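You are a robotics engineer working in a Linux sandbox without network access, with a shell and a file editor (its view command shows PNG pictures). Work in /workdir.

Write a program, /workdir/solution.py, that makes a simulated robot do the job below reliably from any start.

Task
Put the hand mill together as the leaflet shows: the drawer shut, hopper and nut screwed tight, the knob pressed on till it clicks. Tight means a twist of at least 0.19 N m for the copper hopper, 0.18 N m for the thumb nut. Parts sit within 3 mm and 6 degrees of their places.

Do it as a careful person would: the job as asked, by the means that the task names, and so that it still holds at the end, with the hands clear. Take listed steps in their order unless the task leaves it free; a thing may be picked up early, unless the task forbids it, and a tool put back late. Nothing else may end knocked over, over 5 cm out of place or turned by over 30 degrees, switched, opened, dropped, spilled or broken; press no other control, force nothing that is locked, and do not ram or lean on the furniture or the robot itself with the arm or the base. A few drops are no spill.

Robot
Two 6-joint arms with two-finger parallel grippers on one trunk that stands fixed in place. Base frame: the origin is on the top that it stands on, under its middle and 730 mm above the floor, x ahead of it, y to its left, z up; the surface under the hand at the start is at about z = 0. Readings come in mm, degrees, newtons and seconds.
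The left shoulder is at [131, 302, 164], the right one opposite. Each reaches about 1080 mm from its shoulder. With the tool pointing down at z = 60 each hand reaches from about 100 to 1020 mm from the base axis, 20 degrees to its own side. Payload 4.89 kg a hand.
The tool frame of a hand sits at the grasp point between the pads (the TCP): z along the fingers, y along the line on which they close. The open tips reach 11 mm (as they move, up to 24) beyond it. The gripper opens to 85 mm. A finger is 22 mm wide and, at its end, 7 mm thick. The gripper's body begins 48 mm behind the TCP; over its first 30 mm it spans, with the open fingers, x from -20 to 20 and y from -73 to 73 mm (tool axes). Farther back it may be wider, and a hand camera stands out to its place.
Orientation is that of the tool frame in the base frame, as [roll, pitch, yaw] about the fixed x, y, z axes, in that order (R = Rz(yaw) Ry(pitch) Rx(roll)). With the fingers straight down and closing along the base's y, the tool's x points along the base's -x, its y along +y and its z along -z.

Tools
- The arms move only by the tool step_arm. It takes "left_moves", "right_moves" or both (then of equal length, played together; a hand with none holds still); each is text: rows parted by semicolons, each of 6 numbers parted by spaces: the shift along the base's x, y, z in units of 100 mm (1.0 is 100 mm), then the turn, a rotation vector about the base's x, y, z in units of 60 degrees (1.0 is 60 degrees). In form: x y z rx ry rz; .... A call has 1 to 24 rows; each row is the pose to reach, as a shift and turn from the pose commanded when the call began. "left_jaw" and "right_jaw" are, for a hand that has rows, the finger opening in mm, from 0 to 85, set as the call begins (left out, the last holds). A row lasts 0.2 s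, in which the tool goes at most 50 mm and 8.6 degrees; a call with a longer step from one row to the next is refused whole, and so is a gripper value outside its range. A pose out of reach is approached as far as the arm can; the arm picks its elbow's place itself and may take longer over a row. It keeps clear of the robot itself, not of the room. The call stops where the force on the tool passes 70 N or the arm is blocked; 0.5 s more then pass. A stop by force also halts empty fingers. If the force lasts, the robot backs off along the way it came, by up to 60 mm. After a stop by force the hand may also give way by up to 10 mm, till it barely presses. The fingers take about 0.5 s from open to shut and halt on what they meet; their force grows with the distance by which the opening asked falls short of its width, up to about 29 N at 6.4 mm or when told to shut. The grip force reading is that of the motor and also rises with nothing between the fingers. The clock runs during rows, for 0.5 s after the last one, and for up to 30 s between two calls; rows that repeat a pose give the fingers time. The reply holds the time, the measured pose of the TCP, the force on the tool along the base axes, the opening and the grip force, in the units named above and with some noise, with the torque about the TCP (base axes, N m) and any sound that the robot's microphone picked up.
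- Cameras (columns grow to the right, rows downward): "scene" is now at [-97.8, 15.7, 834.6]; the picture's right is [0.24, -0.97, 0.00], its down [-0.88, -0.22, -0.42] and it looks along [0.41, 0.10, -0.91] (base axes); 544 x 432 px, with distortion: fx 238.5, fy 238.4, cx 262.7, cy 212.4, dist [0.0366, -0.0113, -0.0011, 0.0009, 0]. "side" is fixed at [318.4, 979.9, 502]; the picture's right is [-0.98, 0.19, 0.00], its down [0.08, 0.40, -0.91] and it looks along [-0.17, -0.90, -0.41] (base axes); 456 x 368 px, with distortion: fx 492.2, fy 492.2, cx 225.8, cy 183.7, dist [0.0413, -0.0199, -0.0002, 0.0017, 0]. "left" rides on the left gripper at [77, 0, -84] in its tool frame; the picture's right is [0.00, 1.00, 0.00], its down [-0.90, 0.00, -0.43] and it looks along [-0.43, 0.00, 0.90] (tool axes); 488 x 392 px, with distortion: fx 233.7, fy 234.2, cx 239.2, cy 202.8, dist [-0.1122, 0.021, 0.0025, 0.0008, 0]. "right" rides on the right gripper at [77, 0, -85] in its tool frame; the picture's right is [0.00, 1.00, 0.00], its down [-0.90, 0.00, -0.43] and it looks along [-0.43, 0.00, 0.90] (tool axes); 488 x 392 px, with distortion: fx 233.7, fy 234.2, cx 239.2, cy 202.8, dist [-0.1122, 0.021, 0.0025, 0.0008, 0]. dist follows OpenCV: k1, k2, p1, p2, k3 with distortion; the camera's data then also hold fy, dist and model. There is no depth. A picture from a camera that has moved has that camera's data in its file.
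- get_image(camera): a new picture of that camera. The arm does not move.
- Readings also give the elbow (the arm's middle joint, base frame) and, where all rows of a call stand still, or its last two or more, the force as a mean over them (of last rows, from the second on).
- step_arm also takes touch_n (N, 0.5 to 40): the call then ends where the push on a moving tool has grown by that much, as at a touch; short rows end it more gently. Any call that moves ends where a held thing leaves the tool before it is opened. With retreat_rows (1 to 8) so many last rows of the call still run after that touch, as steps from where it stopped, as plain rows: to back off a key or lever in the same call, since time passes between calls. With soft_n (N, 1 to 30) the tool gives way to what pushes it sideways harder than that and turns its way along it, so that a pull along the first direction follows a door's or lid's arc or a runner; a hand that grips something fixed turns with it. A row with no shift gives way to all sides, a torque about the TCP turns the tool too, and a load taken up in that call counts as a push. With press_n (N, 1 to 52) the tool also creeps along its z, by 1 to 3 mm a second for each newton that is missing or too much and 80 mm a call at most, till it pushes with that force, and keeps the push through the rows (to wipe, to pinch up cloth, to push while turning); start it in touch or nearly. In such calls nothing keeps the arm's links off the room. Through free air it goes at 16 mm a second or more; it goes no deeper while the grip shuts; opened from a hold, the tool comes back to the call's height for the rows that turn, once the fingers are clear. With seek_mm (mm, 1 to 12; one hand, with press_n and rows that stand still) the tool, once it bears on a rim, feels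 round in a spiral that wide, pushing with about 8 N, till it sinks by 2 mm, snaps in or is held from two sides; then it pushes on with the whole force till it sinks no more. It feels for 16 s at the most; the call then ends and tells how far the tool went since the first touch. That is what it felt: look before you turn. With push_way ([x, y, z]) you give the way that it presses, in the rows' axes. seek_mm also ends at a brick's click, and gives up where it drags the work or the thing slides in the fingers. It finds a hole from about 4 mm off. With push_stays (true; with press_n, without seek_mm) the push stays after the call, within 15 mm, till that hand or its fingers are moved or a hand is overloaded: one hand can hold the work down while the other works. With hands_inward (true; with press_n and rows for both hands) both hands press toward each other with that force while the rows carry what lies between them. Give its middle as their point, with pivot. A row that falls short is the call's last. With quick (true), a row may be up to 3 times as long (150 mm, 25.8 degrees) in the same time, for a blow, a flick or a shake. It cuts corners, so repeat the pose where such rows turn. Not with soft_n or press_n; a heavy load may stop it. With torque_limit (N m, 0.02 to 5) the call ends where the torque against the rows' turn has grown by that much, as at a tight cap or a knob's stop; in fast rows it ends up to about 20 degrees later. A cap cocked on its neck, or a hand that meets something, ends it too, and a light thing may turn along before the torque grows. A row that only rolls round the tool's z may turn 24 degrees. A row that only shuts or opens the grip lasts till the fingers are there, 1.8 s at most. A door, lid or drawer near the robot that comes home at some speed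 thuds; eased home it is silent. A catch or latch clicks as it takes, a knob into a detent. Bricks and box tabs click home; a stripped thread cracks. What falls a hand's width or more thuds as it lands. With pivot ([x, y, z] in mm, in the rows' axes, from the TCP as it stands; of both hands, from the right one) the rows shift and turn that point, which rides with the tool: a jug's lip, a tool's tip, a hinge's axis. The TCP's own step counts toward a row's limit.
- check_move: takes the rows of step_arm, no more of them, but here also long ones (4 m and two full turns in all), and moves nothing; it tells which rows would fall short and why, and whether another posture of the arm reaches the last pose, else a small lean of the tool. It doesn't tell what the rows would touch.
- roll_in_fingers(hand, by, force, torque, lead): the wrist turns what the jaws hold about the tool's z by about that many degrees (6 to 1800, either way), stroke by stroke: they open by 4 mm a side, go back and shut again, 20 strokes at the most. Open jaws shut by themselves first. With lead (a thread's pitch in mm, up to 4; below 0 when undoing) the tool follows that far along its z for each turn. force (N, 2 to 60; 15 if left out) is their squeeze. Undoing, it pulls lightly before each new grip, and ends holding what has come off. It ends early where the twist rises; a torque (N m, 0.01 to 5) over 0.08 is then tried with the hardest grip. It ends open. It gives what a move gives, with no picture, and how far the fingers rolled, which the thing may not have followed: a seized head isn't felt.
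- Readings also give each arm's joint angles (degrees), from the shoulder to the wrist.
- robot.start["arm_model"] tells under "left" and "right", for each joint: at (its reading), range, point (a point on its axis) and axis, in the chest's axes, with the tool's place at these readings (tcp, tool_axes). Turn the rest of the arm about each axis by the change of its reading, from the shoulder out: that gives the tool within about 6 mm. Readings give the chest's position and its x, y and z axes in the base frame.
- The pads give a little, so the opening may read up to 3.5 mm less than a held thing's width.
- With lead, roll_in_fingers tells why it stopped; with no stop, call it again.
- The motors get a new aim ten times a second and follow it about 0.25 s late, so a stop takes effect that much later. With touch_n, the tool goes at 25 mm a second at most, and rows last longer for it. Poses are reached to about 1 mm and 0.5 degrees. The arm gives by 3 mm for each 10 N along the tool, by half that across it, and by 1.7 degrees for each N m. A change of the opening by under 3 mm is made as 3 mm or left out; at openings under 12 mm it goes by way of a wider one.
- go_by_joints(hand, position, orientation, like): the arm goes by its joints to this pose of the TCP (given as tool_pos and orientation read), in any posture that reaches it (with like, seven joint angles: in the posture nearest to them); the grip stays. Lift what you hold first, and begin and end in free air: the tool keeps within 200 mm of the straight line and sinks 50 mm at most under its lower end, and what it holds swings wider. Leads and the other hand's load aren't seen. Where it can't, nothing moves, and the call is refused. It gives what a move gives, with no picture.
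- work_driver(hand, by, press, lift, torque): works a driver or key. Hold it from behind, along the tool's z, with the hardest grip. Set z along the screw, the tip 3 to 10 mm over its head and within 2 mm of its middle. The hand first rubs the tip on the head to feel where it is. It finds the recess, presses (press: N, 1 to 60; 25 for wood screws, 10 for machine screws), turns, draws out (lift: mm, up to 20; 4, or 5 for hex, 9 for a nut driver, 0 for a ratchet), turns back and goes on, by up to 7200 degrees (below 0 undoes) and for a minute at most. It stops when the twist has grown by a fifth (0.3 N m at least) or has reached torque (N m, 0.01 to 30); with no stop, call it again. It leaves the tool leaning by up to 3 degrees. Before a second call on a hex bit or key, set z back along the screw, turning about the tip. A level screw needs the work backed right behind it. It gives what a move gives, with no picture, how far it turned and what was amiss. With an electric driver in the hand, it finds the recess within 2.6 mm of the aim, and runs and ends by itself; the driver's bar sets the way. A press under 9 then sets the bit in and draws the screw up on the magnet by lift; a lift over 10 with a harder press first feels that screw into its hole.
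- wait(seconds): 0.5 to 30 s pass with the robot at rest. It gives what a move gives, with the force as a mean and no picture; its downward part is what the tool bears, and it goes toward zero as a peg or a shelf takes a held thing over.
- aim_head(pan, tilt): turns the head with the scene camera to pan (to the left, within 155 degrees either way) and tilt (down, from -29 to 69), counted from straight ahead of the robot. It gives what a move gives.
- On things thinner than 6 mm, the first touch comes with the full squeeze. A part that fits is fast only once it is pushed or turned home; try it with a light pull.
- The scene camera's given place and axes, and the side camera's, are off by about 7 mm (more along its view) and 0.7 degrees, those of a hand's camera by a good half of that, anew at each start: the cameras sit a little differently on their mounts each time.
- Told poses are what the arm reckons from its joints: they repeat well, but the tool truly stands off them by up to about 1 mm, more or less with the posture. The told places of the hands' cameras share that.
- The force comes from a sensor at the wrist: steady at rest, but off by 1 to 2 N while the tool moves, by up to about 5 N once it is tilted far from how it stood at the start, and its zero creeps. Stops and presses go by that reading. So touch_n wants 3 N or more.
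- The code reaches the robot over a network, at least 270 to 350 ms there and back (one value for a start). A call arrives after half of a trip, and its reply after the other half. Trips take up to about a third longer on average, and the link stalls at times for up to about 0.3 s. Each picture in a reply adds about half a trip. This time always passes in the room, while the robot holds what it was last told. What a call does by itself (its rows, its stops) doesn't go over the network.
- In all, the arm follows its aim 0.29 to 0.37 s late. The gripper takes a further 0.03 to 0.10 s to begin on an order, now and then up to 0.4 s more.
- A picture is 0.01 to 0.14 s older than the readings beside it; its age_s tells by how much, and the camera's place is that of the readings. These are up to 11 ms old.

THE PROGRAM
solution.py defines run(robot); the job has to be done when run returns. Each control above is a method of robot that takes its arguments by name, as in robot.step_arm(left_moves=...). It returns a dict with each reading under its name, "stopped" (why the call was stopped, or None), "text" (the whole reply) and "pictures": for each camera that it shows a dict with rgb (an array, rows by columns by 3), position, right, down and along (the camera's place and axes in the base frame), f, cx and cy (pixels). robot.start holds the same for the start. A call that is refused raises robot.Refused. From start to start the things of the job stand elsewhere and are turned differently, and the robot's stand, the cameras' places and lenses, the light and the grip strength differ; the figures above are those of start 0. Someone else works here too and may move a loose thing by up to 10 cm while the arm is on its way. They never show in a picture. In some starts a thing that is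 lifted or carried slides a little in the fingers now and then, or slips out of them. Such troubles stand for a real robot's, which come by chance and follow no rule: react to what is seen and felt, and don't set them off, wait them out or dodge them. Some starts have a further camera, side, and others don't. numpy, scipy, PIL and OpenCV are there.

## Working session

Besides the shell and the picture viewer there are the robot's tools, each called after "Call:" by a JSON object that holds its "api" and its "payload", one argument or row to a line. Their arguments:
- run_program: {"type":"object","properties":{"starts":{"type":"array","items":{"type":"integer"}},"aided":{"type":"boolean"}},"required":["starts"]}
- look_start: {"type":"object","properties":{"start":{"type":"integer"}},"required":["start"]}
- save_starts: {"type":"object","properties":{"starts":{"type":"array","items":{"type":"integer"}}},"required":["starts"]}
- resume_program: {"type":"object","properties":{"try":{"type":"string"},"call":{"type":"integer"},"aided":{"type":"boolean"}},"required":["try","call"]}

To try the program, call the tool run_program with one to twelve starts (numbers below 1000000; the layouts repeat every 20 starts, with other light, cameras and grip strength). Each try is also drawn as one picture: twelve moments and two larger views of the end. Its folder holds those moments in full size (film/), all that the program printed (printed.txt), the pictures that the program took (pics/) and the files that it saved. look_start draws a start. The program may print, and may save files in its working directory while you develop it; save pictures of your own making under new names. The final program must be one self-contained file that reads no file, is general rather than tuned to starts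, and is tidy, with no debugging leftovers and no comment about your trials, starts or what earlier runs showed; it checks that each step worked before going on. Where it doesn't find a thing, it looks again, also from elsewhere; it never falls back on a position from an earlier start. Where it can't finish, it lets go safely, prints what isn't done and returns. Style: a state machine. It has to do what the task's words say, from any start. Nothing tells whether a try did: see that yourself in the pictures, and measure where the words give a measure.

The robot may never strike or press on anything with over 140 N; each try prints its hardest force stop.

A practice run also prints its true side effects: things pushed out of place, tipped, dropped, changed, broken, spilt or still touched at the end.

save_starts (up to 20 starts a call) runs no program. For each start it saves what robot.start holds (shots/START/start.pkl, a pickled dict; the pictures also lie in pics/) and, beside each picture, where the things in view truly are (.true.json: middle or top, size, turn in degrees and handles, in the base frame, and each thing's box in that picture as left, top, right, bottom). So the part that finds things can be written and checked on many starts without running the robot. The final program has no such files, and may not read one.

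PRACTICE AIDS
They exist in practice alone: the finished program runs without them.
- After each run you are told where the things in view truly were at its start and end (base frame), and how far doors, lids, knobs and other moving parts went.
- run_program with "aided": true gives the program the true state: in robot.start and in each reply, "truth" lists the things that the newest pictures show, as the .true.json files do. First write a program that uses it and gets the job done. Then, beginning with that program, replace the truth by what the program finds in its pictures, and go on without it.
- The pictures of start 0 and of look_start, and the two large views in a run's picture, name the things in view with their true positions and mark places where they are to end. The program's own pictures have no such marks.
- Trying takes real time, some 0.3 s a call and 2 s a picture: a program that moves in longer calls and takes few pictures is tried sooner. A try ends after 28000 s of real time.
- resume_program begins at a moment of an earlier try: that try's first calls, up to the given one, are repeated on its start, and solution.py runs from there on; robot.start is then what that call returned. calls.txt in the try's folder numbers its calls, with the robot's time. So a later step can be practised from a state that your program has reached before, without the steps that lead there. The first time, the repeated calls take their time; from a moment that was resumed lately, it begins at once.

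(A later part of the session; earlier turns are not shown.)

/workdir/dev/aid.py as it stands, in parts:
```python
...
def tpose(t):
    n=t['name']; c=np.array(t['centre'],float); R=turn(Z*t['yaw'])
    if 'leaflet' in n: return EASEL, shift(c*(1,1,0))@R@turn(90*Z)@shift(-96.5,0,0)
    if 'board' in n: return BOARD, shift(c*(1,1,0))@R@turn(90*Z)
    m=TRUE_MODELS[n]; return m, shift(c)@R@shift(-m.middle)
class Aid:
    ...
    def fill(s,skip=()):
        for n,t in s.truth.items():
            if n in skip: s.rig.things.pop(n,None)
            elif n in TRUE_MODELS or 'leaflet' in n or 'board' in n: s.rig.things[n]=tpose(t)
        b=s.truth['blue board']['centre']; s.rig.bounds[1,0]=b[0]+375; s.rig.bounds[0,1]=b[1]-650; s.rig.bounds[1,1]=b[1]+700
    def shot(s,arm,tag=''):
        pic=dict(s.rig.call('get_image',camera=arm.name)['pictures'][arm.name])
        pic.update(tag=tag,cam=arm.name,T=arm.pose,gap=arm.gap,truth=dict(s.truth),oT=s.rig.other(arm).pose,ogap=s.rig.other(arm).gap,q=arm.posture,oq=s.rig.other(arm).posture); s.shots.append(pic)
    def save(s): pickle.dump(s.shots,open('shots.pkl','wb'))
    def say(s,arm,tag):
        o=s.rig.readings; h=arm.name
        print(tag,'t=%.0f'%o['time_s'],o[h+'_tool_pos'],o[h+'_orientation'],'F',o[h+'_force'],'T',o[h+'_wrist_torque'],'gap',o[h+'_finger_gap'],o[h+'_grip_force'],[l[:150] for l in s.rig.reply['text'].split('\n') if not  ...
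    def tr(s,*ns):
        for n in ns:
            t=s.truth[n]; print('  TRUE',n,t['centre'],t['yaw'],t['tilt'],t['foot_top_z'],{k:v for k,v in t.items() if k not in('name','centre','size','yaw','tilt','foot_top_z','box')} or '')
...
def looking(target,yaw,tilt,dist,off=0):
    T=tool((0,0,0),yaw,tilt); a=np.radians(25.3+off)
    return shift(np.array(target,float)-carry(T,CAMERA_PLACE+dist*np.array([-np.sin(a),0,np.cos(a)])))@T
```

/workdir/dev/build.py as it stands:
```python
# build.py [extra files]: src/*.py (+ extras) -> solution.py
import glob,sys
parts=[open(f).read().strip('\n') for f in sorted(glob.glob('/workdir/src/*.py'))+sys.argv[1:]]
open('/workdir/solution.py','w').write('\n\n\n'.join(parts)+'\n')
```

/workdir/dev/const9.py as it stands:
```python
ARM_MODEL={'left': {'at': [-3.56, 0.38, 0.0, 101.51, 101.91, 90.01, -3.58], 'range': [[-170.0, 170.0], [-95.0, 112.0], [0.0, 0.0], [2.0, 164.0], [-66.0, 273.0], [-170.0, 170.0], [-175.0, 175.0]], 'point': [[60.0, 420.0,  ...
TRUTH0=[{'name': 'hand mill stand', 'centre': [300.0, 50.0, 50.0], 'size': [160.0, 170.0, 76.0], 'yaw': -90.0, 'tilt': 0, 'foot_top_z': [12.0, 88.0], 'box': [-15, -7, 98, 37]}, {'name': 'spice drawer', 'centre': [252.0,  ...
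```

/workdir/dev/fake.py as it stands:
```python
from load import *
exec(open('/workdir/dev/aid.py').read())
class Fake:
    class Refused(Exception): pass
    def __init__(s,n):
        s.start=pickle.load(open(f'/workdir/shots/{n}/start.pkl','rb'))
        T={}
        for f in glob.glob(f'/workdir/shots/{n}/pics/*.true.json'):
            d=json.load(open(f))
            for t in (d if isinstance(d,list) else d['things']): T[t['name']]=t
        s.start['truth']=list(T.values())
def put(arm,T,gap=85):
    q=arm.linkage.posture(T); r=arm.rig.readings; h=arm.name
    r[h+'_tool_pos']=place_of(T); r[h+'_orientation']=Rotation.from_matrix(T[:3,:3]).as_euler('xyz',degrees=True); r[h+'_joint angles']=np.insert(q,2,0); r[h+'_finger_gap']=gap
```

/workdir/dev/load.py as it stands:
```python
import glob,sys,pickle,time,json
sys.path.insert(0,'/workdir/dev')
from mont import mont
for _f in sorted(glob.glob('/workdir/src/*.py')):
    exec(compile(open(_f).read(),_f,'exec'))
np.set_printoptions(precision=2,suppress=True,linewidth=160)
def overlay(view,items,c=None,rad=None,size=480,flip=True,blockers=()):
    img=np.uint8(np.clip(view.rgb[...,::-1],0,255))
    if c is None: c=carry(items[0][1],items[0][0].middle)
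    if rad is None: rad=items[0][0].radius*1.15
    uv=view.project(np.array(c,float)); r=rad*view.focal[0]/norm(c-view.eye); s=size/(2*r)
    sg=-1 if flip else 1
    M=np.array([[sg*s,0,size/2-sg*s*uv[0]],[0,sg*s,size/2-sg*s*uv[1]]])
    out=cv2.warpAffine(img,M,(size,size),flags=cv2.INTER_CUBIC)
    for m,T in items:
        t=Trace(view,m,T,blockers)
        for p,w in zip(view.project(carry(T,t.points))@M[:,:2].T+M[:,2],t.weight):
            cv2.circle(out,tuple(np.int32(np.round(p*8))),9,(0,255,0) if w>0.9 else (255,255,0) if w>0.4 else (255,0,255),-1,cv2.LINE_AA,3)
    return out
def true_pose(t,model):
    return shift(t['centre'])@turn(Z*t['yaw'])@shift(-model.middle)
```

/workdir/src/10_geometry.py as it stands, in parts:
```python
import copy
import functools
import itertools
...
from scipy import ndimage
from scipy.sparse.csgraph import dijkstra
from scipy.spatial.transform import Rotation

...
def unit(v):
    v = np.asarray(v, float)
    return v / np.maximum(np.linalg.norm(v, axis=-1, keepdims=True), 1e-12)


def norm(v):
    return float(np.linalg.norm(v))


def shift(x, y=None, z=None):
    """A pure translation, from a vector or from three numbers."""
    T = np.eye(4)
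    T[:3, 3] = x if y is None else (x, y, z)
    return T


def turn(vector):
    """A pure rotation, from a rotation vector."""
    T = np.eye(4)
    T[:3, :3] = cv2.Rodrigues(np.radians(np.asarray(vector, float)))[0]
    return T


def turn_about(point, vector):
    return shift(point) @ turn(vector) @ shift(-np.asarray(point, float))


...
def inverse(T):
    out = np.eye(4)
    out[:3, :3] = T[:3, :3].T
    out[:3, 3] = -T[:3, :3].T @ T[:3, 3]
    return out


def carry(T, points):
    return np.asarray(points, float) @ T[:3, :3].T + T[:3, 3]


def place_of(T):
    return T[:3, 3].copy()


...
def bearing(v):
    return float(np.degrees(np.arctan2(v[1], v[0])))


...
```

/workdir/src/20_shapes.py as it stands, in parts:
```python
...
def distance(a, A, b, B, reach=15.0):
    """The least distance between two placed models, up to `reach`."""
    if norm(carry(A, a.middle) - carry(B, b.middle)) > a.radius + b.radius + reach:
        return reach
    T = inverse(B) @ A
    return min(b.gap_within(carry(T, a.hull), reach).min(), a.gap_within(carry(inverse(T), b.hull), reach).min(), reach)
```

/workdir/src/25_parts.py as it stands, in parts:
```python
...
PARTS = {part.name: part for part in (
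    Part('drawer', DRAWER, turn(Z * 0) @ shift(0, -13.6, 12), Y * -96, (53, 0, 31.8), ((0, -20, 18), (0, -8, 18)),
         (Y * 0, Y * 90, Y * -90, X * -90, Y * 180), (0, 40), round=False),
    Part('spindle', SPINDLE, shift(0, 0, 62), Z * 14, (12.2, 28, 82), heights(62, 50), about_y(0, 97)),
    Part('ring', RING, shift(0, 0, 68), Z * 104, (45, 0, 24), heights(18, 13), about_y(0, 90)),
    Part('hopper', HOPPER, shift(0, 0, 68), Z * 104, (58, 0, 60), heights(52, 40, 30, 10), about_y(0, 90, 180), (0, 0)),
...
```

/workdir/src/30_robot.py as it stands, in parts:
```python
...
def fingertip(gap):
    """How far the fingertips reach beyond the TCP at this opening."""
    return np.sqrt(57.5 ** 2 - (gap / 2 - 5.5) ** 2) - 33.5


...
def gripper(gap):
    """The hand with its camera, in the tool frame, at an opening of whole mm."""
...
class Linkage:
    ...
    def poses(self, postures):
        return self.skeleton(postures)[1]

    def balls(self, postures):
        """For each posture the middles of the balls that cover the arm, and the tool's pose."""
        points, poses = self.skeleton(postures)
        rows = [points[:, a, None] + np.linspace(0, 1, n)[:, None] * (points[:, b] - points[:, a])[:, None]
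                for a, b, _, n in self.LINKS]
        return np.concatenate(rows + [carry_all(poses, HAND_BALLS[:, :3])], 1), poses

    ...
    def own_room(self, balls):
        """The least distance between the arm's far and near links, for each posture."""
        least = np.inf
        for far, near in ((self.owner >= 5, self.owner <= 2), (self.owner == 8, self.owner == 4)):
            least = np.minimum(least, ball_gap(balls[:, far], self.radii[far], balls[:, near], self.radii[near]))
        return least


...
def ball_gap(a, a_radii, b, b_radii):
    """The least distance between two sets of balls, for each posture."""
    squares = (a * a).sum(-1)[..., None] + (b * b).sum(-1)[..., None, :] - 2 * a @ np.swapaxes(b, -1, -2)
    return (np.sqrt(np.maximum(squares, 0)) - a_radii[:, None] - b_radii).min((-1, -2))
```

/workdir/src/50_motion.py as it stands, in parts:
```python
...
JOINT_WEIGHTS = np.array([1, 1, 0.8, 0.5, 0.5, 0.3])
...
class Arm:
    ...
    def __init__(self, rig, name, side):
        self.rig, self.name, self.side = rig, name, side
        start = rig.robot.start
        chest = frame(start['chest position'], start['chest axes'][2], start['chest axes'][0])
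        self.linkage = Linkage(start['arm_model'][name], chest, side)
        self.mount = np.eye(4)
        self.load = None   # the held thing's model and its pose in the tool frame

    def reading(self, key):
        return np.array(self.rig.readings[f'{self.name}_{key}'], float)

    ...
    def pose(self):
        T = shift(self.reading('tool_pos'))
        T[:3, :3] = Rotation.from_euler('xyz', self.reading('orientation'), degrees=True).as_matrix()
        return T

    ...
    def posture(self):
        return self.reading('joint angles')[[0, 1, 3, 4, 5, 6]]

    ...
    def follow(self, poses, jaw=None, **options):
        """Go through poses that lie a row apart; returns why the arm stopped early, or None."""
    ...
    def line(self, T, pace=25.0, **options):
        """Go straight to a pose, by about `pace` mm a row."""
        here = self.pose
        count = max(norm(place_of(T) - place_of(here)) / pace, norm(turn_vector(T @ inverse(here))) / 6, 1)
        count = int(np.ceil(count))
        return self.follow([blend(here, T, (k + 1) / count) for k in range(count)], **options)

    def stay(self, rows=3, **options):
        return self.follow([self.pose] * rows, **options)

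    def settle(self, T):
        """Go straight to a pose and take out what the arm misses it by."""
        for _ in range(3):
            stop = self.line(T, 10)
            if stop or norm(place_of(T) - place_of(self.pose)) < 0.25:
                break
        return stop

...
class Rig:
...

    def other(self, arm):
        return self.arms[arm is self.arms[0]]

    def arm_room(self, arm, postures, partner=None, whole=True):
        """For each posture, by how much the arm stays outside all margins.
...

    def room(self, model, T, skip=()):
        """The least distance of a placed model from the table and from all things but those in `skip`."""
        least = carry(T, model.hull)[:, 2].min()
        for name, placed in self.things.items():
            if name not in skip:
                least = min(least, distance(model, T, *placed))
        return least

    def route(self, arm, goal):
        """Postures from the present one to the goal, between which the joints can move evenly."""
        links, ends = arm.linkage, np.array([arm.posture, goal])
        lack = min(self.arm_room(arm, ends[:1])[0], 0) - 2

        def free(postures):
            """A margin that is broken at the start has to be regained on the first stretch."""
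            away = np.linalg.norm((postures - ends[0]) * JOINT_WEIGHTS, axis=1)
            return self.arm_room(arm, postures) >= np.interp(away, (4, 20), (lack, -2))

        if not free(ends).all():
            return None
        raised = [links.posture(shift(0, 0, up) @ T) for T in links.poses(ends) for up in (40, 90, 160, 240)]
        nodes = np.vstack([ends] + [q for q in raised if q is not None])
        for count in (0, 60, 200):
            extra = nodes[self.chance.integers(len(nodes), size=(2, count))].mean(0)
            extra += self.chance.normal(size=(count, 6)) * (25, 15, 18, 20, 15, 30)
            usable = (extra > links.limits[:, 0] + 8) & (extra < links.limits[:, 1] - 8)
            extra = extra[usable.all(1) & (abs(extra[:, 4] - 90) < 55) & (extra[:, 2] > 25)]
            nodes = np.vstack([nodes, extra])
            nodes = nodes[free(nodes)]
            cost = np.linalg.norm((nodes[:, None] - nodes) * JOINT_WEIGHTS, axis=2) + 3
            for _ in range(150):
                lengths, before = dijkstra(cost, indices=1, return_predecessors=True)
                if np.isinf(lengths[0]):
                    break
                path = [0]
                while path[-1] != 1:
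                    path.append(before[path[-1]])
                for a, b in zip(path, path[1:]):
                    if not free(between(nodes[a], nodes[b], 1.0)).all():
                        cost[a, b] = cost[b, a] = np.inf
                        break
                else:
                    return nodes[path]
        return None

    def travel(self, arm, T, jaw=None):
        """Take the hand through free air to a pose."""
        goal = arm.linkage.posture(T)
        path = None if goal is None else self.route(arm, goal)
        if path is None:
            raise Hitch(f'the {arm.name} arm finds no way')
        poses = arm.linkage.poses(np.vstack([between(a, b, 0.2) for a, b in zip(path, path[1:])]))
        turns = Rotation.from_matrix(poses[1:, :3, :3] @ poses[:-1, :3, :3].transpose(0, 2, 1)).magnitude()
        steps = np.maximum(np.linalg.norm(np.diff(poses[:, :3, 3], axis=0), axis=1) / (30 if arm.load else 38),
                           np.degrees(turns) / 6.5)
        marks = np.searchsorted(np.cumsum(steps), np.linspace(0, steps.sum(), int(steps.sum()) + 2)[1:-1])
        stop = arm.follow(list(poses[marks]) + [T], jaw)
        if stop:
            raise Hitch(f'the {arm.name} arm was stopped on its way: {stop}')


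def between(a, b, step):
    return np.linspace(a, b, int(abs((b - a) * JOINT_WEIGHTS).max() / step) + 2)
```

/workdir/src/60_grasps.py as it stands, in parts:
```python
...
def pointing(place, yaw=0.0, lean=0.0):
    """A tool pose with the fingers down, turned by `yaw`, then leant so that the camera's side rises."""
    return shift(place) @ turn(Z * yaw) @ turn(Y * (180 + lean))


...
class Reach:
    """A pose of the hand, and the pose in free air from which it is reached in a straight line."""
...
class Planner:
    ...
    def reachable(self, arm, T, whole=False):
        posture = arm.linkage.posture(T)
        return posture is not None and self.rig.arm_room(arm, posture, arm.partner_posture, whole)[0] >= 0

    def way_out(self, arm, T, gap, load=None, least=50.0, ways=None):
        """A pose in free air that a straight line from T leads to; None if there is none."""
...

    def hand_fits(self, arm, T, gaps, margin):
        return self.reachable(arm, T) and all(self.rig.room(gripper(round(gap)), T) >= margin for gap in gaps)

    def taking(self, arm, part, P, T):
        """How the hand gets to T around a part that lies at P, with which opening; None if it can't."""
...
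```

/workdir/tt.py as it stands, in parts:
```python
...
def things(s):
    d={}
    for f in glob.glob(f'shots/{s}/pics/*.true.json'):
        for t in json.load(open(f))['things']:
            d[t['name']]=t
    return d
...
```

```bash
cd /workdir; python3 - <<'EOF'
p='src/60_grasps.py'; s=open(p).read()
s=s.replace("self.rig.arm_room(arm, posture, arm.partner_posture, whole)[0] >= 0","self.rig.arm_room(arm, posture, self.rig.other(arm).waiting, whole)[0] >= 0")
open(p,'w').write(s)
p='src/50_motion.py'; s=open(p).read()
s=s.replace('''        self.load = None   # the held thing's model and its pose in the tool frame
''','''        self.load = None   # the held thing's model and its pose in the tool frame
        self.home = shift(420, -350 * side, 420) @ turn(180 * Y)
        self.waiting = self.linkage.posture(self.home)   # where it is counted on to be while the other arm works
''')
s=s.replace('''    def other(self, arm):''','''    @contextlib.contextmanager
    def without(self, *names):
        """Leave some things out of account for a while."""
        hidden = {name: self.things.pop(name) for name in names if name in self.things}
        try:
            yield
        finally:
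            self.things.update(hidden)

    def other(self, arm):''')
s=s.replace('''    def room(self, model, T, skip=()):
        """The least distance of a placed model from the table and from all things but those in `skip`."""
        least = carry(T, model.hull)[:, 2].min()
        for name, placed in self.things.items():
            if name not in skip:
                least = min(least, distance(model, T, *placed))
        return least
''','''    def room(self, model, T):
        """The least distance of a placed model from the table and from all things."""
        return min(carry(T, model.hull)[:, 2].min(), *(distance(model, T, *placed) for placed in self.things.values()))
''')
open(p,'w').write(s)
p='src/10_geometry.py'; s=open(p).read()
s=s.replace("import copy\n","import contextlib\nimport copy\n")
open(p,'w').write(s)
EOF
cat >> dev/aid.py <<'EOF'
def begin(robot):
    robot.start.setdefault('arm_model',ARM_MODEL)
    a=Aid(robot)
    for t in TRUTH0: a.truth.setdefault(t['name'],t)
    a.fill(); a.pl=Planner(a.rig); return a
OFF={'left':np.array([-0.6,0,0]),'right':np.array([-0.8,1.6,0])}
def quick_pick(a,arm,tname,part,hold,bite,leans=(0,10,-10,20,-20),yaws=(0,30,-30,60,-60,90,-90,120,-120,150,-150)):
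    rig=a.rig; m,P=tpose(a.truth[tname]); P=shift(OFF[arm.name])@P; w=part.band[0]
    rig.things.pop(tname,None); rig.things[part.name]=(m,P)
    for lean in leans:
        for yaw in yaws:
            T=pointing(carry(P,hold),yaw,lean)@shift(0,0,bite-fingertip(w))
            r=a.pl.taking(arm,part,P,T)
            if r: break
        if r: break
    print('pick',tname,arm.name,yaw,lean,r[1])
    rig.travel(arm,r[0].clear,jaw=r[1]); arm.line(T@shift(0,0,-8)); arm.settle(T); arm.stay(4,jaw=0); a.say(arm,'grip')
    rig.things.pop(part.name); H=inverse(arm.pose)@P; arm.line(shift(0,0,70)@arm.pose); arm.load=(m,H)
    return H,yaw,lean
EOF
cat > dev/exp.py <<'EOF'
def run(robot):
    a=begin(robot); rig=a.rig; L,R=a.L,a.R
    rig.travel(R,R.home); rig.travel(L,L.home)
    S=shift(315.4,50.1,12)@turn(-90*Z)
    part=PARTS['collar']
    H,yaw,lean=quick_pick(a,R,'setting collar',part,Z*5.5,3.5,leans=(0,10,-10,15,-15,20,-20))
    P=R.pose@H; goal=shift(OFF['right'])@shift(carry(S,Z*142))@turn(Z*(bearing(P[:3,0])-yaw))
    T=goal@inverse(H)
    rig.travel(R,shift(0,0,60)@T); a.shot(R,'collar')
    rig.travel(L,looking((315,50,170),-90,-64.7,215,-15)); 
    R.line(shift(0,0,34)@T); R.settle(shift(0,0,33)@T); a.say(R,'above'); print(place_of(T)); a.shot(R,'collar'); a.shot(L,'side'); a.tr('setting collar','cone spindle')
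    R.line(shift(0,0,-6)@T,3,touch_n=4); a.say(R,'touch'); a.shot(R,'collar'); a.shot(L,'side'); a.tr('setting collar','cone spindle')
    R.stay(3,press_n=10,seek_mm=3,push_way=[0,0,-1]); a.say(R,'seek'); a.shot(L,'side'); a.tr('setting collar','cone spindle')
    R.line(shift(0,0,-6)@T,3,touch_n=4); a.say(R,'touch'); a.shot(R,'collar'); a.shot(L,'side'); a.tr('setting collar','cone spindle')
    a.save()
EOF
python3 dev/build.py dev/aid.py dev/const9.py dev/exp.py
```

```text
(no output)
```

Call:
{"api": "resume_program", "payload": {
  "try": "013_start9",
  "call": 90,
  "aided": true
}}

```text
start 9: the program crashed; ended at 266 s after 2 calls; force stops 0; side effects: none; picture: runs/018_start9/film.png
truly, at the start (base frame, mm): hand mill stand middle [300.0, 50.0, 50.0], turned -90.0 degrees; spice drawer middle [252.0, 200.0, 30.0], turned -90.0 degrees; cone spindle middle [238.0, 336.0, 67.0], turned -23.0 degrees; grinding ring middle [385.0, 334.0, 24.0], turned 123.0 degrees; hopper lid middle [359.0, -137.0, 21.0], turned -24.0 degrees; setting collar middle [187.0, -239.0, 17.0], turned -16.0 degrees; mill crank middle [295.0, -123.0, 23.0], turned -90.0 degrees; mill brush middle [240.0, -218.0, 51.0], turned -90.0 degrees; copper hopper middle [380.0, 200.0, 42.0], turned -90.0 degrees; thumb nut middle [272.0, -259.0, 21.0], turned 142.0 degrees; crank knob middle [173.0, -61.0, 28.0], turned -4.0 degrees; lunch jar leaflet middle [577.0, 270.0, 133.0], turned -90.0 degrees; hand mill leaflet middle [557.0, -235.0, 133.0], turned -92.0 degrees; blue board middle [300.0, 50.0, 6.0], turned -90.0 degrees
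truly, at the end (base frame, mm): hand mill stand middle [301.0, 50.0, 50.0], turned -90.0 degrees; spice drawer middle [298.0, 50.0, 42.0], turned -90.0 degrees; cone spindle middle [315.0, 50.0, 129.0], turned 16.0 degrees; hopper lid middle [316.0, 50.0, 143.0], turned -14.0 degrees; setting collar middle [187.0, -239.0, 17.0], turned -16.0 degrees; mill crank middle [295.0, -123.0, 23.0], turned -90.0 degrees; mill brush middle [240.0, -218.0, 51.0], turned -90.0 degrees; copper hopper middle [316.0, 50.0, 110.0], turned -83.0 degrees; thumb nut middle [272.0, -259.0, 21.0], turned 142.0 degrees; crank knob middle [173.0, -61.0, 28.0], turned -4.0 degrees; lunch jar leaflet middle [577.0, 270.0, 133.0], turned -90.0 degrees; hand mill leaflet middle [557.0, -235.0, 133.0], turned -92.0 degrees
Traceback (most recent call last):
  File "solution.py", line 1057, in run
    H,yaw,lean=quick_pick(a,R,'setting collar',part,Z*5.5,3.5,leans=(0,10,-10,15,-15,20,-20))
               ~~~~~~~~~~^^^^^^^^^^^^^^^^^^^^^^^^^^^^^^^^^^^^^^^^^^^^^^^^^^^^^^^^^^^^^^^^^^^^
  File "solution.py", line 1042, in quick_pick
    print('pick',tname,arm.name,yaw,lean,r[1])
                                         ~^^^
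TypeError: 'NoneType' object is not subscriptable
```

```bash
cd /workdir; cat shots/0/pics/000_scene.true.json | head -c 900; cat > dev/t9.py <<'EOF'
from fake import *
a=Aid(Fake(9)); a.fill(); rig=a.rig; L,R=a.L,a.R; pl=Planner(rig)
m,P=rig.things.pop('setting collar'); part=PARTS['collar']; rig.things['collar']=(m,P)
print(L.waiting,R.waiting)
for arm in (R,L):
  for lean in (0,10,-10,20,-20,30,40):
    out=''
    for yaw in range(-180,180,15):
        T=pointing(carry(P,Z*5.5),yaw,lean)@shift(0,0,3.5-11*abs(np.sin(np.radians(lean)))-fingertip(32))
        q=arm.linkage.posture(T)
        if q is None: c='.'
        else:
            b=arm.linkage.balls(q)[0]; o=rig.other(arm)
            if arm.linkage.own_room(b)[0]<rig.OWN_MARGIN: c='s'
            elif ball_gap(b,arm.linkage.radii,o.linkage.balls(o.waiting)[0],arm.linkage.radii)[0]<rig.ARM_MARGIN: c='a'
            elif not pl.reachable(arm,T): c='w'
            elif not pl.hand_fits(arm,T,(32,44),1.2): c='h'
            else: c='#' if pl.taking(arm,part,P,T) else 'p'
        out+=c
    print(arm.name,'%4d'%lean,out)
EOF
cd dev; time python3 t9.py
```

```text
{"time_s": 0.0, "things": [{"name": "hand mill stand", "centre": [297.0, 102.0, 50.0], "size": [160.0, 170.0, 76.0], "yaw": -91.0, "tilt": 0, "foot_top_z": [12.0, 88.0], "box": [239, 180, 290, 229]}, {"name": "spice drawer", "centre": [250.0, 253.0, 30.0], "size": [62.0, 116.0, 35.0], "yaw": -91.0, "tilt": 0, "foot_top_z": [12.0, 47.0], "box": [212, 189, 236, 220]}, {"name": "cone spindle", "centre": [197.0, 369.0, 67.0], "size": [32.0, 32.0, 110.0], "yaw": -167.0, "tilt": 0, "foot_top_z": [12.0, 122.0]}, {"name": "grinding ring", "centre": [258.0, 422.0, 21.0], "size": [45.0, 45.0, 24.0], "yaw": 0.0, "tilt": 27, "foot_top_z": [0.0, 42.0]}, {"name": "hopper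 lid", "centre": [309.0, -52.0, 21.0], "size": [58.0, 58.0, 18.0], "yaw": 80.0, "tilt": 0, "foot_top_z": [12.0, 30.0], "box": [298, 203, 314, 218]}, {"name": "setting collar", "centre": [426.0, -210.0, 13.0], "size": [32.0, 32.0, 10.0][-10.47 -19.03  94.81  75.78  90.   -10.47] [-10.43 -19.03  94.83  75.8   90.   -10.43]
right    0 ........................
right   10 .........hhhshhhhhhhhh..
right  -10 h.hhhhhhhh...........hhh
right   20 .........hhhhhhhhhhhhh..
right  -20 h..hhhhhhh...........hhh
right   30 ........sshhhhhhhhhhhh..
right   40 ........sshhhhhhhhhhhhh.
left    0 aaaaaaaaaaaaaaaaaaa..aaa
left   10 aaaaaaaaaaaaaaaaaaa..aaa
left  -10 aaaaaaaaaaaaaaaaaaa..aaa
left   20 aaaaaaaaahaaaaaaaaaaaaaa
left  -20 hhhhhhhaaaaaaaaaaaa..hhh
left   30 aaaaaaaawhhaaaaaahhhaaaa
left   40 aaaaaaaawhhhhhhhhhh..aaa
real	0m1.062s
user	0m1.205s
sys	0m0.048s
```

```bash
cd /workdir; python3 - <<'EOF'
p='src/60_grasps.py'; s=open(p).read()
i=s.index("    def hand_fits(")
s=s[:i]+'''    def hand_fits(self, arm, T, gap, margin=1.2):
        return self.reachable(arm, T) and self.rig.room(gripper(round(gap)), T) >= margin

    def taking(self, arm, part, P, T):
        """How the hand gets to T around a part that lies at P, with which opening; None if it can't."""
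        width = part.band[0]
        with self.rig.without(part.name):
            if not self.hand_fits(arm, T, width) or self.way_out(
                    arm, T, width, (part.model, inverse(T) @ P), ways=(Z, unit(Z - T[:3, 2]))) is None:
                return None
        for opening in (width + 22, width + 12):
            clear = self.way_out(arm, T, opening, least=70) if self.hand_fits(arm, T, opening) else None
            if clear is not None:
                return Reach(T, clear), opening
        return None
'''
open(p,'w').write(s)
p='dev/aid.py'; s=open(p).read()
s=s.replace("shift(0,0,bite-fingertip(w))","shift(0,0,bite-11*abs(np.sin(np.radians(lean)))-fingertip(w))")
open(p,'w').write(s)
EOF
cd dev; sed -i 's/elif not pl.hand_fits(arm,T,(32,44),1.2)/elif not pl.hand_fits(arm,T,44)/' t9.py; time python3 t9.py; cd ..; python3 dev/build.py dev/aid.py dev/const9.py dev/exp.py
```

```text
[-10.47 -19.03  94.81  75.78  90.   -10.47] [-10.43 -19.03  94.83  75.8   90.   -10.43]
right    0 ........................
right   10 .........hh#s####hhhhp..
right  -10 #.###hhhhp...........hh#
right   20 .........hhhhhhhhhhhpp..
right  -20 h..hhhhhpp...........hhh
right   30 ........sshhhhhhhhhh#p..
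right   40 ........sshhhhhhhhh###p.
left    0 aaaaaaaaaaaaaaaaaaa..aaa
left   10 aaaaaaaaaaaaaaaaaaa..aaa
left  -10 aaaaaaaaaaaaaaaaaaa..aaa
left   20 aaaaaaaaahaaaaaaaaaaaaaa
left  -20 hhhhhhhaaaaaaaaaaaa..hhh
left   30 aaaaaaaawhhaaaaaahhhaaaa
left   40 aaaaaaaawhhhhhhhhhh..aaa
real	0m2.020s
user	0m2.143s
sys	0m0.062s
```

Call:
{"api": "resume_program", "payload": {
  "try": "013_start9",
  "call": 90,
  "aided": true
}}

```text
start 9: the program crashed; ended at 282 s after 11 calls; force stops 0; side effects: mill collar is still touched; picture: runs/019_start9/film.png
truly, at the start (base frame, mm): hand mill stand middle [300.0, 50.0, 50.0], turned -90.0 degrees; spice drawer middle [252.0, 200.0, 30.0], turned -90.0 degrees; cone spindle middle [238.0, 336.0, 67.0], turned -23.0 degrees; grinding ring middle [385.0, 334.0, 24.0], turned 123.0 degrees; hopper lid middle [359.0, -137.0, 21.0], turned -24.0 degrees; setting collar middle [187.0, -239.0, 17.0], turned -16.0 degrees; mill crank middle [295.0, -123.0, 23.0], turned -90.0 degrees; mill brush middle [240.0, -218.0, 51.0], turned -90.0 degrees; copper hopper middle [380.0, 200.0, 42.0], turned -90.0 degrees; thumb nut middle [272.0, -259.0, 21.0], turned 142.0 degrees; crank knob middle [173.0, -61.0, 28.0], turned -4.0 degrees; lunch jar leaflet middle [577.0, 270.0, 133.0], turned -90.0 degrees; hand mill leaflet middle [557.0, -235.0, 133.0], turned -92.0 degrees; blue board middle [300.0, 50.0, 6.0], turned -90.0 degrees
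truly, at the end (base frame, mm): hand mill stand middle [301.0, 50.0, 50.0], turned -90.0 degrees; spice drawer middle [298.0, 50.0, 42.0], turned -90.0 degrees; cone spindle middle [315.0, 50.0, 129.0], turned 16.0 degrees; hopper lid middle [316.0, 50.0, 143.0], turned -14.0 degrees; setting collar middle [316.0, 52.0, 219.0], turned -16.0 degrees; mill crank middle [295.0, -123.0, 23.0], turned -90.0 degrees; mill brush middle [240.0, -218.0, 51.0], turned -90.0 degrees; copper hopper middle [316.0, 50.0, 110.0], turned -83.0 degrees; thumb nut middle [272.0, -259.0, 21.0], turned 142.0 degrees; crank knob middle [173.0, -61.0, 28.0], turned -4.0 degrees; blue board middle [300.0, 50.0, 6.0], turned -90.0 degrees; lunch jar leaflet middle [577.0, 270.0, 133.0], turned -90.0 degrees; hand mill leaflet middle [557.0, -235.0, 133.0], turned -92.0 degrees
pick setting collar right 0 10 53.8
grip t=276 [190.6, -237.8, 38.9] [179.9, -10.2, 180.0] F [0.9, -0.7, 0.3] T [0.08, 0.09, 0.0] gap 30.8 39.6 []
Traceback (most recent call last):
  File "solution.py", line 1062, in run
    rig.travel(L,looking((315,50,170),-90,-64.7,215,-15));
    ~~~~~~~~~~^^^^^^^^^^^^^^^^^^^^^^^^^^^^^^^^^^^^^^^^^^^
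  File "solution.py", line 882, in travel
    raise Hitch(f'the {arm.name} arm finds no way')
<run_path>.Hitch: the left arm finds no way
```

```bash
cd /workdir; cat >> dev/aid.py <<'EOF'
def side_look(a,arm,target,dist=200,off=-15,tilts=(-64,-55,-45),yaws=None):
    for d in (dist,dist+30,dist+60):
      for tilt in tilts:
        for dy in yaws or (0,-15,15,-30,30,-45,45,-60,60):
            T=looking(target,90*arm.side+dy,tilt,d,off); q=arm.linkage.posture(T)
            if q is not None and a.rig.arm_room(arm,q)[0]>15:
                a.rig.travel(arm,T); return True
    print('no side look')
EOF
cat > dev/exp.py <<'EOF'
def run(robot):
    a=begin(robot); rig=a.rig; L,R=a.L,a.R
    rig.things.pop('setting collar')
    T=shift(-0.3,0,-60)@R.pose; print(place_of(T))
    side_look(a,L,(315,50,170))
    R.line(shift(0,0,34)@T); R.settle(shift(0,0,33)@T); a.say(R,'above'); print(place_of(T)); a.shot(R,'collar'); a.shot(L,'side'); a.tr('setting collar','cone spindle')
    R.line(shift(0,0,-6)@T,3,touch_n=4); a.say(R,'touch'); a.shot(R,'collar'); a.shot(L,'side'); a.tr('setting collar','cone spindle')
    R.stay(3,press_n=10,seek_mm=3,push_way=[0,0,-1]); a.say(R,'seek'); a.shot(L,'side'); a.tr('setting collar','cone spindle')
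    R.line(shift(0,0,-6)@T,3,touch_n=4); a.say(R,'touch'); a.shot(R,'collar'); a.shot(L,'side'); a.tr('setting collar','cone spindle')
    a.save()
EOF
python3 dev/build.py dev/aid.py dev/const9.py dev/exp.py; tail -3 runs/019_start9/calls.txt
```

```text
99 277.3 s step_arm
100 281.1 s step_arm
101 281.5 s get_image
```

Call:
{"api": "resume_program", "payload": {
  "try": "019_start9",
  "call": 101,
  "aided": true
}}

```text
start 9: the program ran to its end; ended at 306 s after 15 calls; force stops 0; side effects: mill collar is still touched; picture: runs/020_start9/film.png
truly, at the start (base frame, mm): hand mill stand middle [300.0, 50.0, 50.0], turned -90.0 degrees; spice drawer middle [252.0, 200.0, 30.0], turned -90.0 degrees; cone spindle middle [238.0, 336.0, 67.0], turned -23.0 degrees; grinding ring middle [385.0, 334.0, 24.0], turned 123.0 degrees; hopper lid middle [359.0, -137.0, 21.0], turned -24.0 degrees; setting collar middle [187.0, -239.0, 17.0], turned -16.0 degrees; mill crank middle [295.0, -123.0, 23.0], turned -90.0 degrees; mill brush middle [240.0, -218.0, 51.0], turned -90.0 degrees; copper hopper middle [380.0, 200.0, 42.0], turned -90.0 degrees; thumb nut middle [272.0, -259.0, 21.0], turned 142.0 degrees; crank knob middle [173.0, -61.0, 28.0], turned -4.0 degrees; lunch jar leaflet middle [577.0, 270.0, 133.0], turned -90.0 degrees; hand mill leaflet middle [557.0, -235.0, 133.0], turned -92.0 degrees; blue board middle [300.0, 50.0, 6.0], turned -90.0 degrees
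truly, at the end (base frame, mm): hand mill stand middle [301.0, 50.0, 50.0], turned -90.0 degrees; spice drawer middle [298.0, 50.0, 42.0], turned -90.0 degrees; cone spindle middle [316.0, 50.0, 129.0], turned 16.0 degrees; hopper lid middle [316.0, 50.0, 143.0], turned -10.0 degrees; setting collar middle [316.0, 49.0, 159.0], turned -15.0 degrees; mill crank middle [295.0, -123.0, 23.0], turned -90.0 degrees; mill brush middle [240.0, -218.0, 51.0], turned -90.0 degrees; copper hopper middle [316.0, 50.0, 110.0], turned -83.0 degrees; thumb nut middle [272.0, -259.0, 21.0], turned 142.0 degrees; crank knob middle [173.0, -61.0, 28.0], turned -4.0 degrees; blue board middle [300.0, 50.0, 6.0], turned -90.0 degrees; lunch jar leaflet middle [577.0, 270.0, 133.0], turned -90.0 degrees; hand mill leaflet middle [557.0, -235.0, 133.0], turned -92.0 degrees
[319.2  51.7 180.2]
above t=291 [319.5, 51.9, 213.7] [-179.9, -10.2, -180.0] F [0.1, -0.1, 0.2] T [0.02, 0.0, 0.01] gap 30.8 39.8 []
[319.2  51.7 180.2]
  TRUE setting collar [316.0, 52.0, 192.0] -16.0 0 [187.0, 197.0] 
  TRUE cone spindle [315.0, 50.0, 129.0] 16.0 0 [74.0, 184.0] 
touch t=296 [319.2, 51.5, 180.4] [-179.8, -10.2, -180.0] F [-0.1, -0.7, 0.9] T [0.02, -0.01, 0.02] gap 30.8 40.1 ["stopped in row 14 (right hand): the force on the tool changed by as much as was asked; the commanded pose now lies on the row's line, as far along as "]
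  TRUE setting collar [315.0, 51.0, 159.0] -16.0 0 [153.0, 164.0] 
  TRUE cone spindle [316.0, 51.0, 129.0] 16.0 0 [74.0, 184.0] 
seek t=303 [319.2, 47.9, 180.6] [179.0, -9.8, -179.3] F [0.2, 1.1, 0.5] T [0.05, 0.03, 0.0] gap 30.8 40.0 ['the right tool went since the first touch: [0.4, -3.4, 0.3]', 'stopped in row 3 (right hand): it sank and bears again, or is held from two sides; the commanded pose is now the measured one']
  TRUE setting collar [316.0, 48.0, 159.0] -15.0 1 [154.0, 164.0] 
  TRUE cone spindle [316.0, 49.0, 129.0] 16.0 1 [74.0, 184.0] 
touch t=305 [319.5, 48.9, 180.5] [179.3, -9.9, -179.5] F [-0.1, -0.1, 1.1] T [0.12, 0.04, -0.01] gap 30.8 40.0 ["stopped in row 3 (right hand): the force on the tool changed by as much as was asked; the commanded pose now lies on the row's line, as far along as t"]
  TRUE setting collar [316.0, 49.0, 159.0] -15.0 0 [154.0, 164.0] 
  TRUE cone spindle [316.0, 50.0, 129.0] 16.0 1 [74.0, 184.0]
```

```bash
cd /workdir; tail -8 runs/020_start9/calls.txt; cat > dev/exp.py <<'EOF'
def run(robot):
    a=begin(robot); rig=a.rig; L,R=a.L,a.R
    rig.things.pop('setting collar')
    R.stay(3,jaw=45); R.line(shift(0,0,80)@R.pose); a.shot(R,'collaron'); a.shot(L,'side'); a.tr('setting collar','cone spindle')
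    rig.travel(L,L.home)
    part=PARTS['crank']
    H,yaw,lean=quick_pick(a,R,'mill crank',part,Z*5,3.3,leans=(0,),yaws=(90,-90))
    goal=shift(OFF['right'])@shift(315.6,50.1,164)@turn(Z*(16-90+35))
    T=goal@inverse(H)
    rig.travel(R,shift(0,0,60)@T); a.shot(R,'crank')
    side_look(a,L,(315,50,170))
    R.line(shift(0,0,24)@T); R.settle(shift(0,0,23)@T); a.say(R,'above'); print(place_of(T)); a.shot(R,'crank'); a.shot(L,'side'); a.tr('mill crank','cone spindle')
    R.line(shift(0,0,-4)@T,3,touch_n=4); a.say(R,'touch'); a.shot(R,'crank'); a.shot(L,'side'); a.tr('mill crank','cone spindle')
    for k in range(5):
        P=R.pose; R.follow([turn_about(place_of(P),Z*-2.5*(i+1))@P for i in range(6)],press_n=5); a.say(R,'twist'); a.shot(L,'side'); a.tr('mill crank','cone spindle')
    a.save()
EOF
python3 dev/build.py dev/aid.py dev/const9.py dev/exp.py
```

```text
109 295.9 s step_arm
110 296.2 s get_image
111 296.8 s get_image
112 302.8 s step_arm
113 303.1 s get_image
114 304.7 s step_arm
115 305.0 s get_image
116 305.5 s get_image
```

Call:
{"api": "resume_program", "payload": {
  "try": "020_start9",
  "call": 111,
  "aided": true
}}

```text
start 9: the program crashed; ended at 325 s after 15 calls; force stops 0; side effects: mill crank is still touched; picture: runs/021_start9/film.png
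truly, at the start (base frame, mm): hand mill stand middle [300.0, 50.0, 50.0], turned -90.0 degrees; spice drawer middle [252.0, 200.0, 30.0], turned -90.0 degrees; cone spindle middle [238.0, 336.0, 67.0], turned -23.0 degrees; grinding ring middle [385.0, 334.0, 24.0], turned 123.0 degrees; hopper lid middle [359.0, -137.0, 21.0], turned -24.0 degrees; setting collar middle [187.0, -239.0, 17.0], turned -16.0 degrees; mill crank middle [295.0, -123.0, 23.0], turned -90.0 degrees; mill brush middle [240.0, -218.0, 51.0], turned -90.0 degrees; copper hopper middle [380.0, 200.0, 42.0], turned -90.0 degrees; thumb nut middle [272.0, -259.0, 21.0], turned 142.0 degrees; crank knob middle [173.0, -61.0, 28.0], turned -4.0 degrees; lunch jar leaflet middle [577.0, 270.0, 133.0], turned -90.0 degrees; hand mill leaflet middle [557.0, -235.0, 133.0], turned -92.0 degrees; blue board middle [300.0, 50.0, 6.0], turned -90.0 degrees
truly, at the end (base frame, mm): hand mill stand middle [301.0, 50.0, 50.0], turned -90.0 degrees; spice drawer middle [298.0, 50.0, 42.0], turned -90.0 degrees; cone spindle middle [315.0, 51.0, 129.0], turned 16.0 degrees; hopper lid middle [316.0, 51.0, 143.0], turned -14.0 degrees; setting collar middle [315.0, 51.0, 159.0], turned -15.0 degrees; mill crank middle [346.0, 27.0, 234.0], turned -38.0 degrees; mill brush middle [240.0, -218.0, 51.0], turned -90.0 degrees; copper hopper middle [316.0, 50.0, 110.0], turned -83.0 degrees; thumb nut middle [272.0, -259.0, 21.0], turned 142.0 degrees; crank knob middle [173.0, -61.0, 28.0], turned -4.0 degrees; blue board middle [300.0, 50.0, 6.0], turned -90.0 degrees; lunch jar leaflet middle [577.0, 270.0, 133.0], turned -90.0 degrees; hand mill leaflet middle [557.0, -235.0, 133.0], turned -92.0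 degrees
  TRUE setting collar [315.0, 51.0, 159.0] -15.0 0 [154.0, 164.0] 
  TRUE cone spindle [315.0, 51.0, 129.0] 16.0 0 [74.0, 184.0] 
pick mill crank right 90 0 44
grip t=320 [293.8, -83.5, 38.0] [179.7, -0.1, -89.7] F [0.1, -0.3, 0.2] T [0.02, 0.03, 0.0] gap 22.1 40.2 []
Traceback (most recent call last):
  File "solution.py", line 1071, in run
    side_look(a,L,(315,50,170))
    ~~~~~~~~~^^^^^^^^^^^^^^^^^^
  File "solution.py", line 1053, in side_look
    a.rig.travel(arm,T); return True
    ~~~~~~~~~~~~^^^^^^^
  File "solution.py", line 882, in travel
    raise Hitch(f'the {arm.name} arm finds no way')
<run_path>.Hitch: the left arm finds no way
```

```bash
cd /workdir; cat > dev/t10.py <<'EOF'
from fake import *
S=pickle.load(open('/workdir/runs/020_start9/shots.pkl','rb'))
a=Aid(Fake(9)); a.truth.update(S[-1]['truth']); a.fill(); rig=a.rig; L,R=a.L,a.R; pl=Planner(rig)
put(L,L.home); put(R,pointing((314.8,51.7,250),90+51))
for d in (200,230):
  for tilt in (-64,-55,-45):
    for dy in (0,-15,15,-30,30,-45,45,-60,60):
        T=looking((315,50,170),-90+dy,tilt,d,-15); q=L.linkage.posture(T)
        if q is not None and rig.arm_room(L,q)[0]>15:
            t=time.time(); p=rig.route(L,q); print(d,tilt,dy,q,rig.arm_room(L,q),None if p is None else len(p),time.time()-t, rig.arm_room(L,between(L.posture,q,5)).round())
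print(rig.arm_room(L,L.posture))
EOF
cd dev; python3 t10.py
```

```text
200 -64 60 [ 53.78 -18.3  156.7  200.34 111.25  10.93] [16.21] None 2.4125120639801025 [ 90.  90.  73.  73.  72.  40.   8. -29. -59. -63. -48. -54. -25.  16.]
230 -64 15 [ -32.31  -57.89  143.08   53.8    30.9  -125.42] [19.94] 2 0.009964942932128906 [90. 89. 74. 57. 38. 48. 37. 31. 20.]
230 -64 60 [ 58.15 -24.65 157.59 193.99 115.09  13.2 ] [31.78] 5 1.0664582252502441 [ 90.  90.  76.  82.  71.  40.   7. -26. -56. -62. -60. -44. -25.   9.  32.]
[90.]
```

```bash
cd /workdir; python3 - <<'EOF'
p='src/50_motion.py'; s=open(p).read()
i=s.index("    def route(self, arm, goal):"); j=s.index("    def travel(self")
s=s[:i]+'''    def route(self, arm, goal):
        """Postures from the present one to the goal, between which the joints can move evenly."""
        links, ends = arm.linkage, np.array([arm.posture, goal])
        lack = min(self.arm_room(arm, ends[:1])[0], 0) - 2

        def advance(a, b):
            """The last free posture on the way from a to b. A margin broken at the start must soon be regained."""
            line = between(a, b, 1.0)
            away = np.linalg.norm((line - ends[0]) * JOINT_WEIGHTS, axis=1)
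            free = self.arm_room(arm, line) >= np.interp(away, (4, 20), (lack, -2))
            free &= (abs(line[:, 4] - 90) < 72) & (line[:, 2] > 12)
            return b if free.all() else line[max(free.argmin() - 3, 0)]

        def grow(tree, aim):
            """Trees are lists of branches, each of which runs from the root to a tip."""
            branch = min(tree, key=lambda branch: norm((branch[-1] - aim) * JOINT_WEIGHTS))
            tree.append(branch + [advance(branch[-1], aim)])
            return tree[-1]

        if self.arm_room(arm, goal)[0] < -2:
            return None
        raised = [links.posture(shift(0, 0, up) @ T) for up in (60, 130, 220) for T in links.poses(ends)]
        aims = [goal] + [q for q in raised if q is not None]
        trees = [[[end]] for end in ends]
        for attempt in range(400):
            aim = aims[attempt] if attempt < len(aims) else np.clip(
                aims[self.chance.integers(len(aims))] + self.chance.normal(size=6) * 16 / JOINT_WEIGHTS,
                links.limits[:, 0] + 5, links.limits[:, 1] - 5)
            side = attempt // 2 % 2 if attempt >= len(aims) else max(attempt - 1, 0) % 2
            first = grow(trees[side], aim)
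            second = grow(trees[1 - side], first[-1])
            if second[-1] is first[-1]:
                path = first + second[-2::-1]
                return shortened(path[::-1] if side else path, lambda a, b: advance(a, b) is b)
        return None

'''+s[j:]
s+='''

def shortened(path, joins):
    """Cut the corners of a path wherever `joins` allows the direct way."""
    for _ in range(2):
        points = [q for a, b in zip(path, path[1:]) for q in np.linspace(a, b, 5)[:-1]] + [path[-1]]
        path, at = [points[0]], 0
        while at < len(points) - 1:
            at = next((k for k in range(len(points) - 1, at + 1, -1) if joins(points[at], points[k])), at + 1)
            path.append(points[at])
        path.reverse()
    return path
'''
open(p,'w').write(s)
p='src/10_geometry.py'; s=open(p).read()
s=s.replace("from scipy.sparse.csgraph import dijkstra\n","")
open(p,'w').write(s)
p='dev/aid.py'; s=open(p).read()
s=s.replace("a.rig.arm_room(arm,q)[0]>15:","a.rig.arm_room(arm,q)[0]>15 and q[2]<150:")
open(p,'w').write(s)
EOF
cd dev; python3 t10.py; cd ..; tail -3 runs/021_start9/calls.txt
cat > dev/exp.py <<'EOF'
def run(robot):
    a=begin(robot); rig=a.rig; L,R=a.L,a.R
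    rig.things.pop('mill crank')
    T=shift(0,0,-60)@R.pose
    side_look(a,L,(315,50,170))
    R.line(shift(0,0,24)@T); R.settle(shift(0,0,23)@T); a.say(R,'above'); print(place_of(T)); a.shot(R,'crank'); a.shot(L,'side'); a.tr('mill crank','cone spindle')
    R.line(shift(0,0,-4)@T,3,touch_n=4); a.say(R,'touch'); a.shot(R,'crank'); a.shot(L,'side'); a.tr('mill crank','cone spindle')
    for k in range(5):
        P=R.pose; R.follow([turn_about(place_of(P),Z*-2.5*(i+1))@P for i in range(6)],press_n=5); a.say(R,'twist'); a.shot(L,'side'); a.tr('mill crank','cone spindle')
    a.save()
EOF
python3 dev/build.py dev/aid.py dev/const9.py dev/exp.py
```

```text
200 -64 60 [ 53.78 -18.3  156.7  200.34 111.25  10.93] [16.21] 4 0.45429444313049316 [ 90.  90.  73.  73.  72.  40.   8. -29. -59. -63. -48. -54. -25.  16.]
230 -64 15 [ -32.31  -57.89  143.08   53.8    30.9  -125.42] [19.94] 2 0.016763687133789062 [90. 89. 74. 57. 38. 48. 37. 31. 20.]
230 -64 60 [ 58.15 -24.65 157.59 193.99 115.09  13.2 ] [31.78] 4 0.6697075366973877 [ 90.  90.  76.  82.  71.  40.   7. -26. -56. -62. -60. -44. -25.   9.  32.]
[90.]
124 321.7 s step_arm
125 324.2 s step_arm
126 324.5 s get_image
```

Call:
{"api": "resume_program", "payload": {
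  "try": "021_start9",
  "call": 126,
  "aided": true
}}

```text
start 9: the program ran to its end; ended at 351 s after 20 calls; force stops 0; side effects: mill collar is still touched; mill crank is still touched; picture: runs/022_start9/film.png
truly, at the start (base frame, mm): hand mill stand middle [300.0, 50.0, 50.0], turned -90.0 degrees; spice drawer middle [252.0, 200.0, 30.0], turned -90.0 degrees; cone spindle middle [238.0, 336.0, 67.0], turned -23.0 degrees; grinding ring middle [385.0, 334.0, 24.0], turned 123.0 degrees; hopper lid middle [359.0, -137.0, 21.0], turned -24.0 degrees; setting collar middle [187.0, -239.0, 17.0], turned -16.0 degrees; mill crank middle [295.0, -123.0, 23.0], turned -90.0 degrees; mill brush middle [240.0, -218.0, 51.0], turned -90.0 degrees; copper hopper middle [380.0, 200.0, 42.0], turned -90.0 degrees; thumb nut middle [272.0, -259.0, 21.0], turned 142.0 degrees; crank knob middle [173.0, -61.0, 28.0], turned -4.0 degrees; lunch jar leaflet middle [577.0, 270.0, 133.0], turned -90.0 degrees; hand mill leaflet middle [557.0, -235.0, 133.0], turned -92.0 degrees; blue board middle [300.0, 50.0, 6.0], turned -90.0 degrees
truly, at the end (base frame, mm): hand mill stand middle [301.0, 50.0, 50.0], turned -90.0 degrees; spice drawer middle [298.0, 50.0, 42.0], turned -90.0 degrees; cone spindle middle [315.0, 50.0, 129.0], turned -24.0 degrees; hopper lid middle [315.0, 50.0, 144.0], turned -15.0 degrees; setting collar middle [315.0, 50.0, 159.0], turned -96.0 degrees; mill crank middle [299.0, 15.0, 179.0], turned -114.0 degrees; mill brush middle [240.0, -218.0, 51.0], turned -90.0 degrees; copper hopper middle [316.0, 50.0, 110.0], turned -83.0 degrees; thumb nut middle [272.0, -259.0, 21.0], turned 142.0 degrees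; crank knob middle [173.0, -61.0, 28.0], turned -4.0 degrees; blue board middle [300.0, 50.0, 6.0], turned -90.0 degrees; lunch jar leaflet middle [577.0, 270.0, 133.0], turned -90.0 degrees; hand mill leaflet middle [557.0, -235.0, 133.0], turned -92.0 degrees
above t=334 [315.0, 52.0, 211.8] [179.7, 0.0, -38.9] F [0.6, 0.1, -0.5] T [0.0, 0.09, 0.0] gap 22.1 40.0 []
[315.1  52.1 189.5]
  TRUE mill crank [346.0, 27.0, 197.0] -38.0 0 [186.0, 207.0] 
  TRUE cone spindle [315.0, 51.0, 129.0] 16.0 0 [74.0, 184.0] 
touch t=337 [314.8, 52.6, 197.4] [179.7, 0.0, -38.9] F [0.3, -0.8, 0.7] T [0.1, 0.02, -0.01] gap 22.1 39.9 ["stopped in row 7 (right hand): the force on the tool changed by as much as was asked; the commanded pose now lies on the row's line, as far along as t"]
  TRUE mill crank [346.0, 28.0, 182.0] -38.0 0 [171.0, 193.0] 
  TRUE cone spindle [315.0, 51.0, 129.0] 16.0 0 [74.0, 184.0] 
twist t=340 [315.2, 53.1, 197.5] [179.9, -0.1, -53.7] F [-0.6, -1.3, 5.3] T [0.04, -0.02, 0.01] gap 22.1 39.6 []
  TRUE mill crank [339.0, 21.0, 182.0] -53.0 0 [172.0, 193.0] 
  TRUE cone spindle [316.0, 51.0, 129.0] 16.0 0 [74.0, 184.0] 
twist t=343 [315.2, 53.0, 197.5] [180.0, -0.2, -68.7] F [0.8, -0.2, 4.5] T [-0.05, -0.03, 0.02] gap 22.1 39.6 []
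  TRUE mill crank [330.0, 16.0, 182.0] -68.0 0 [172.0, 193.0] 
  TRUE cone spindle [315.0, 51.0, 129.0] 15.0 0 [74.0, 184.0] 
twist t=346 [315.6, 52.9, 192.8] [179.9, -0.2, -83.8] F [-0.5, -1.1, 6.7] T [-0.07, 0.08, 0.08] gap 22.1 40.2 []
  TRUE mill crank [320.0, 13.0, 177.0] -83.0 0 [166.0, 188.0] 
  TRUE cone spindle [316.0, 51.0, 129.0] 12.0 0 [74.0, 184.0] 
twist t=348 [315.7, 52.8, 190.3] [180.0, -0.2, -99.0] F [0.1, -1.4, 2.7] T [0.01, 0.06, 0.06] gap 22.1 39.1 []
  TRUE mill crank [310.0, 13.0, 175.0] -99.0 0 [164.0, 186.0] 
  TRUE cone spindle [315.0, 51.0, 129.0] -3.0 0 [74.0, 184.0] 
twist t=351 [316.0, 53.0, 187.7] [-179.9, 0.0, -113.8] F [2.2, -0.2, 1.7] T [0.05, 0.03, 0.02] gap 22.1 39.7 []
  TRUE mill crank [299.0, 16.0, 179.0] -114.0 3 [166.0, 192.0] 
  TRUE cone spindle [315.0, 50.0, 129.0] -24.0 1 [74.0, 184.0]
```

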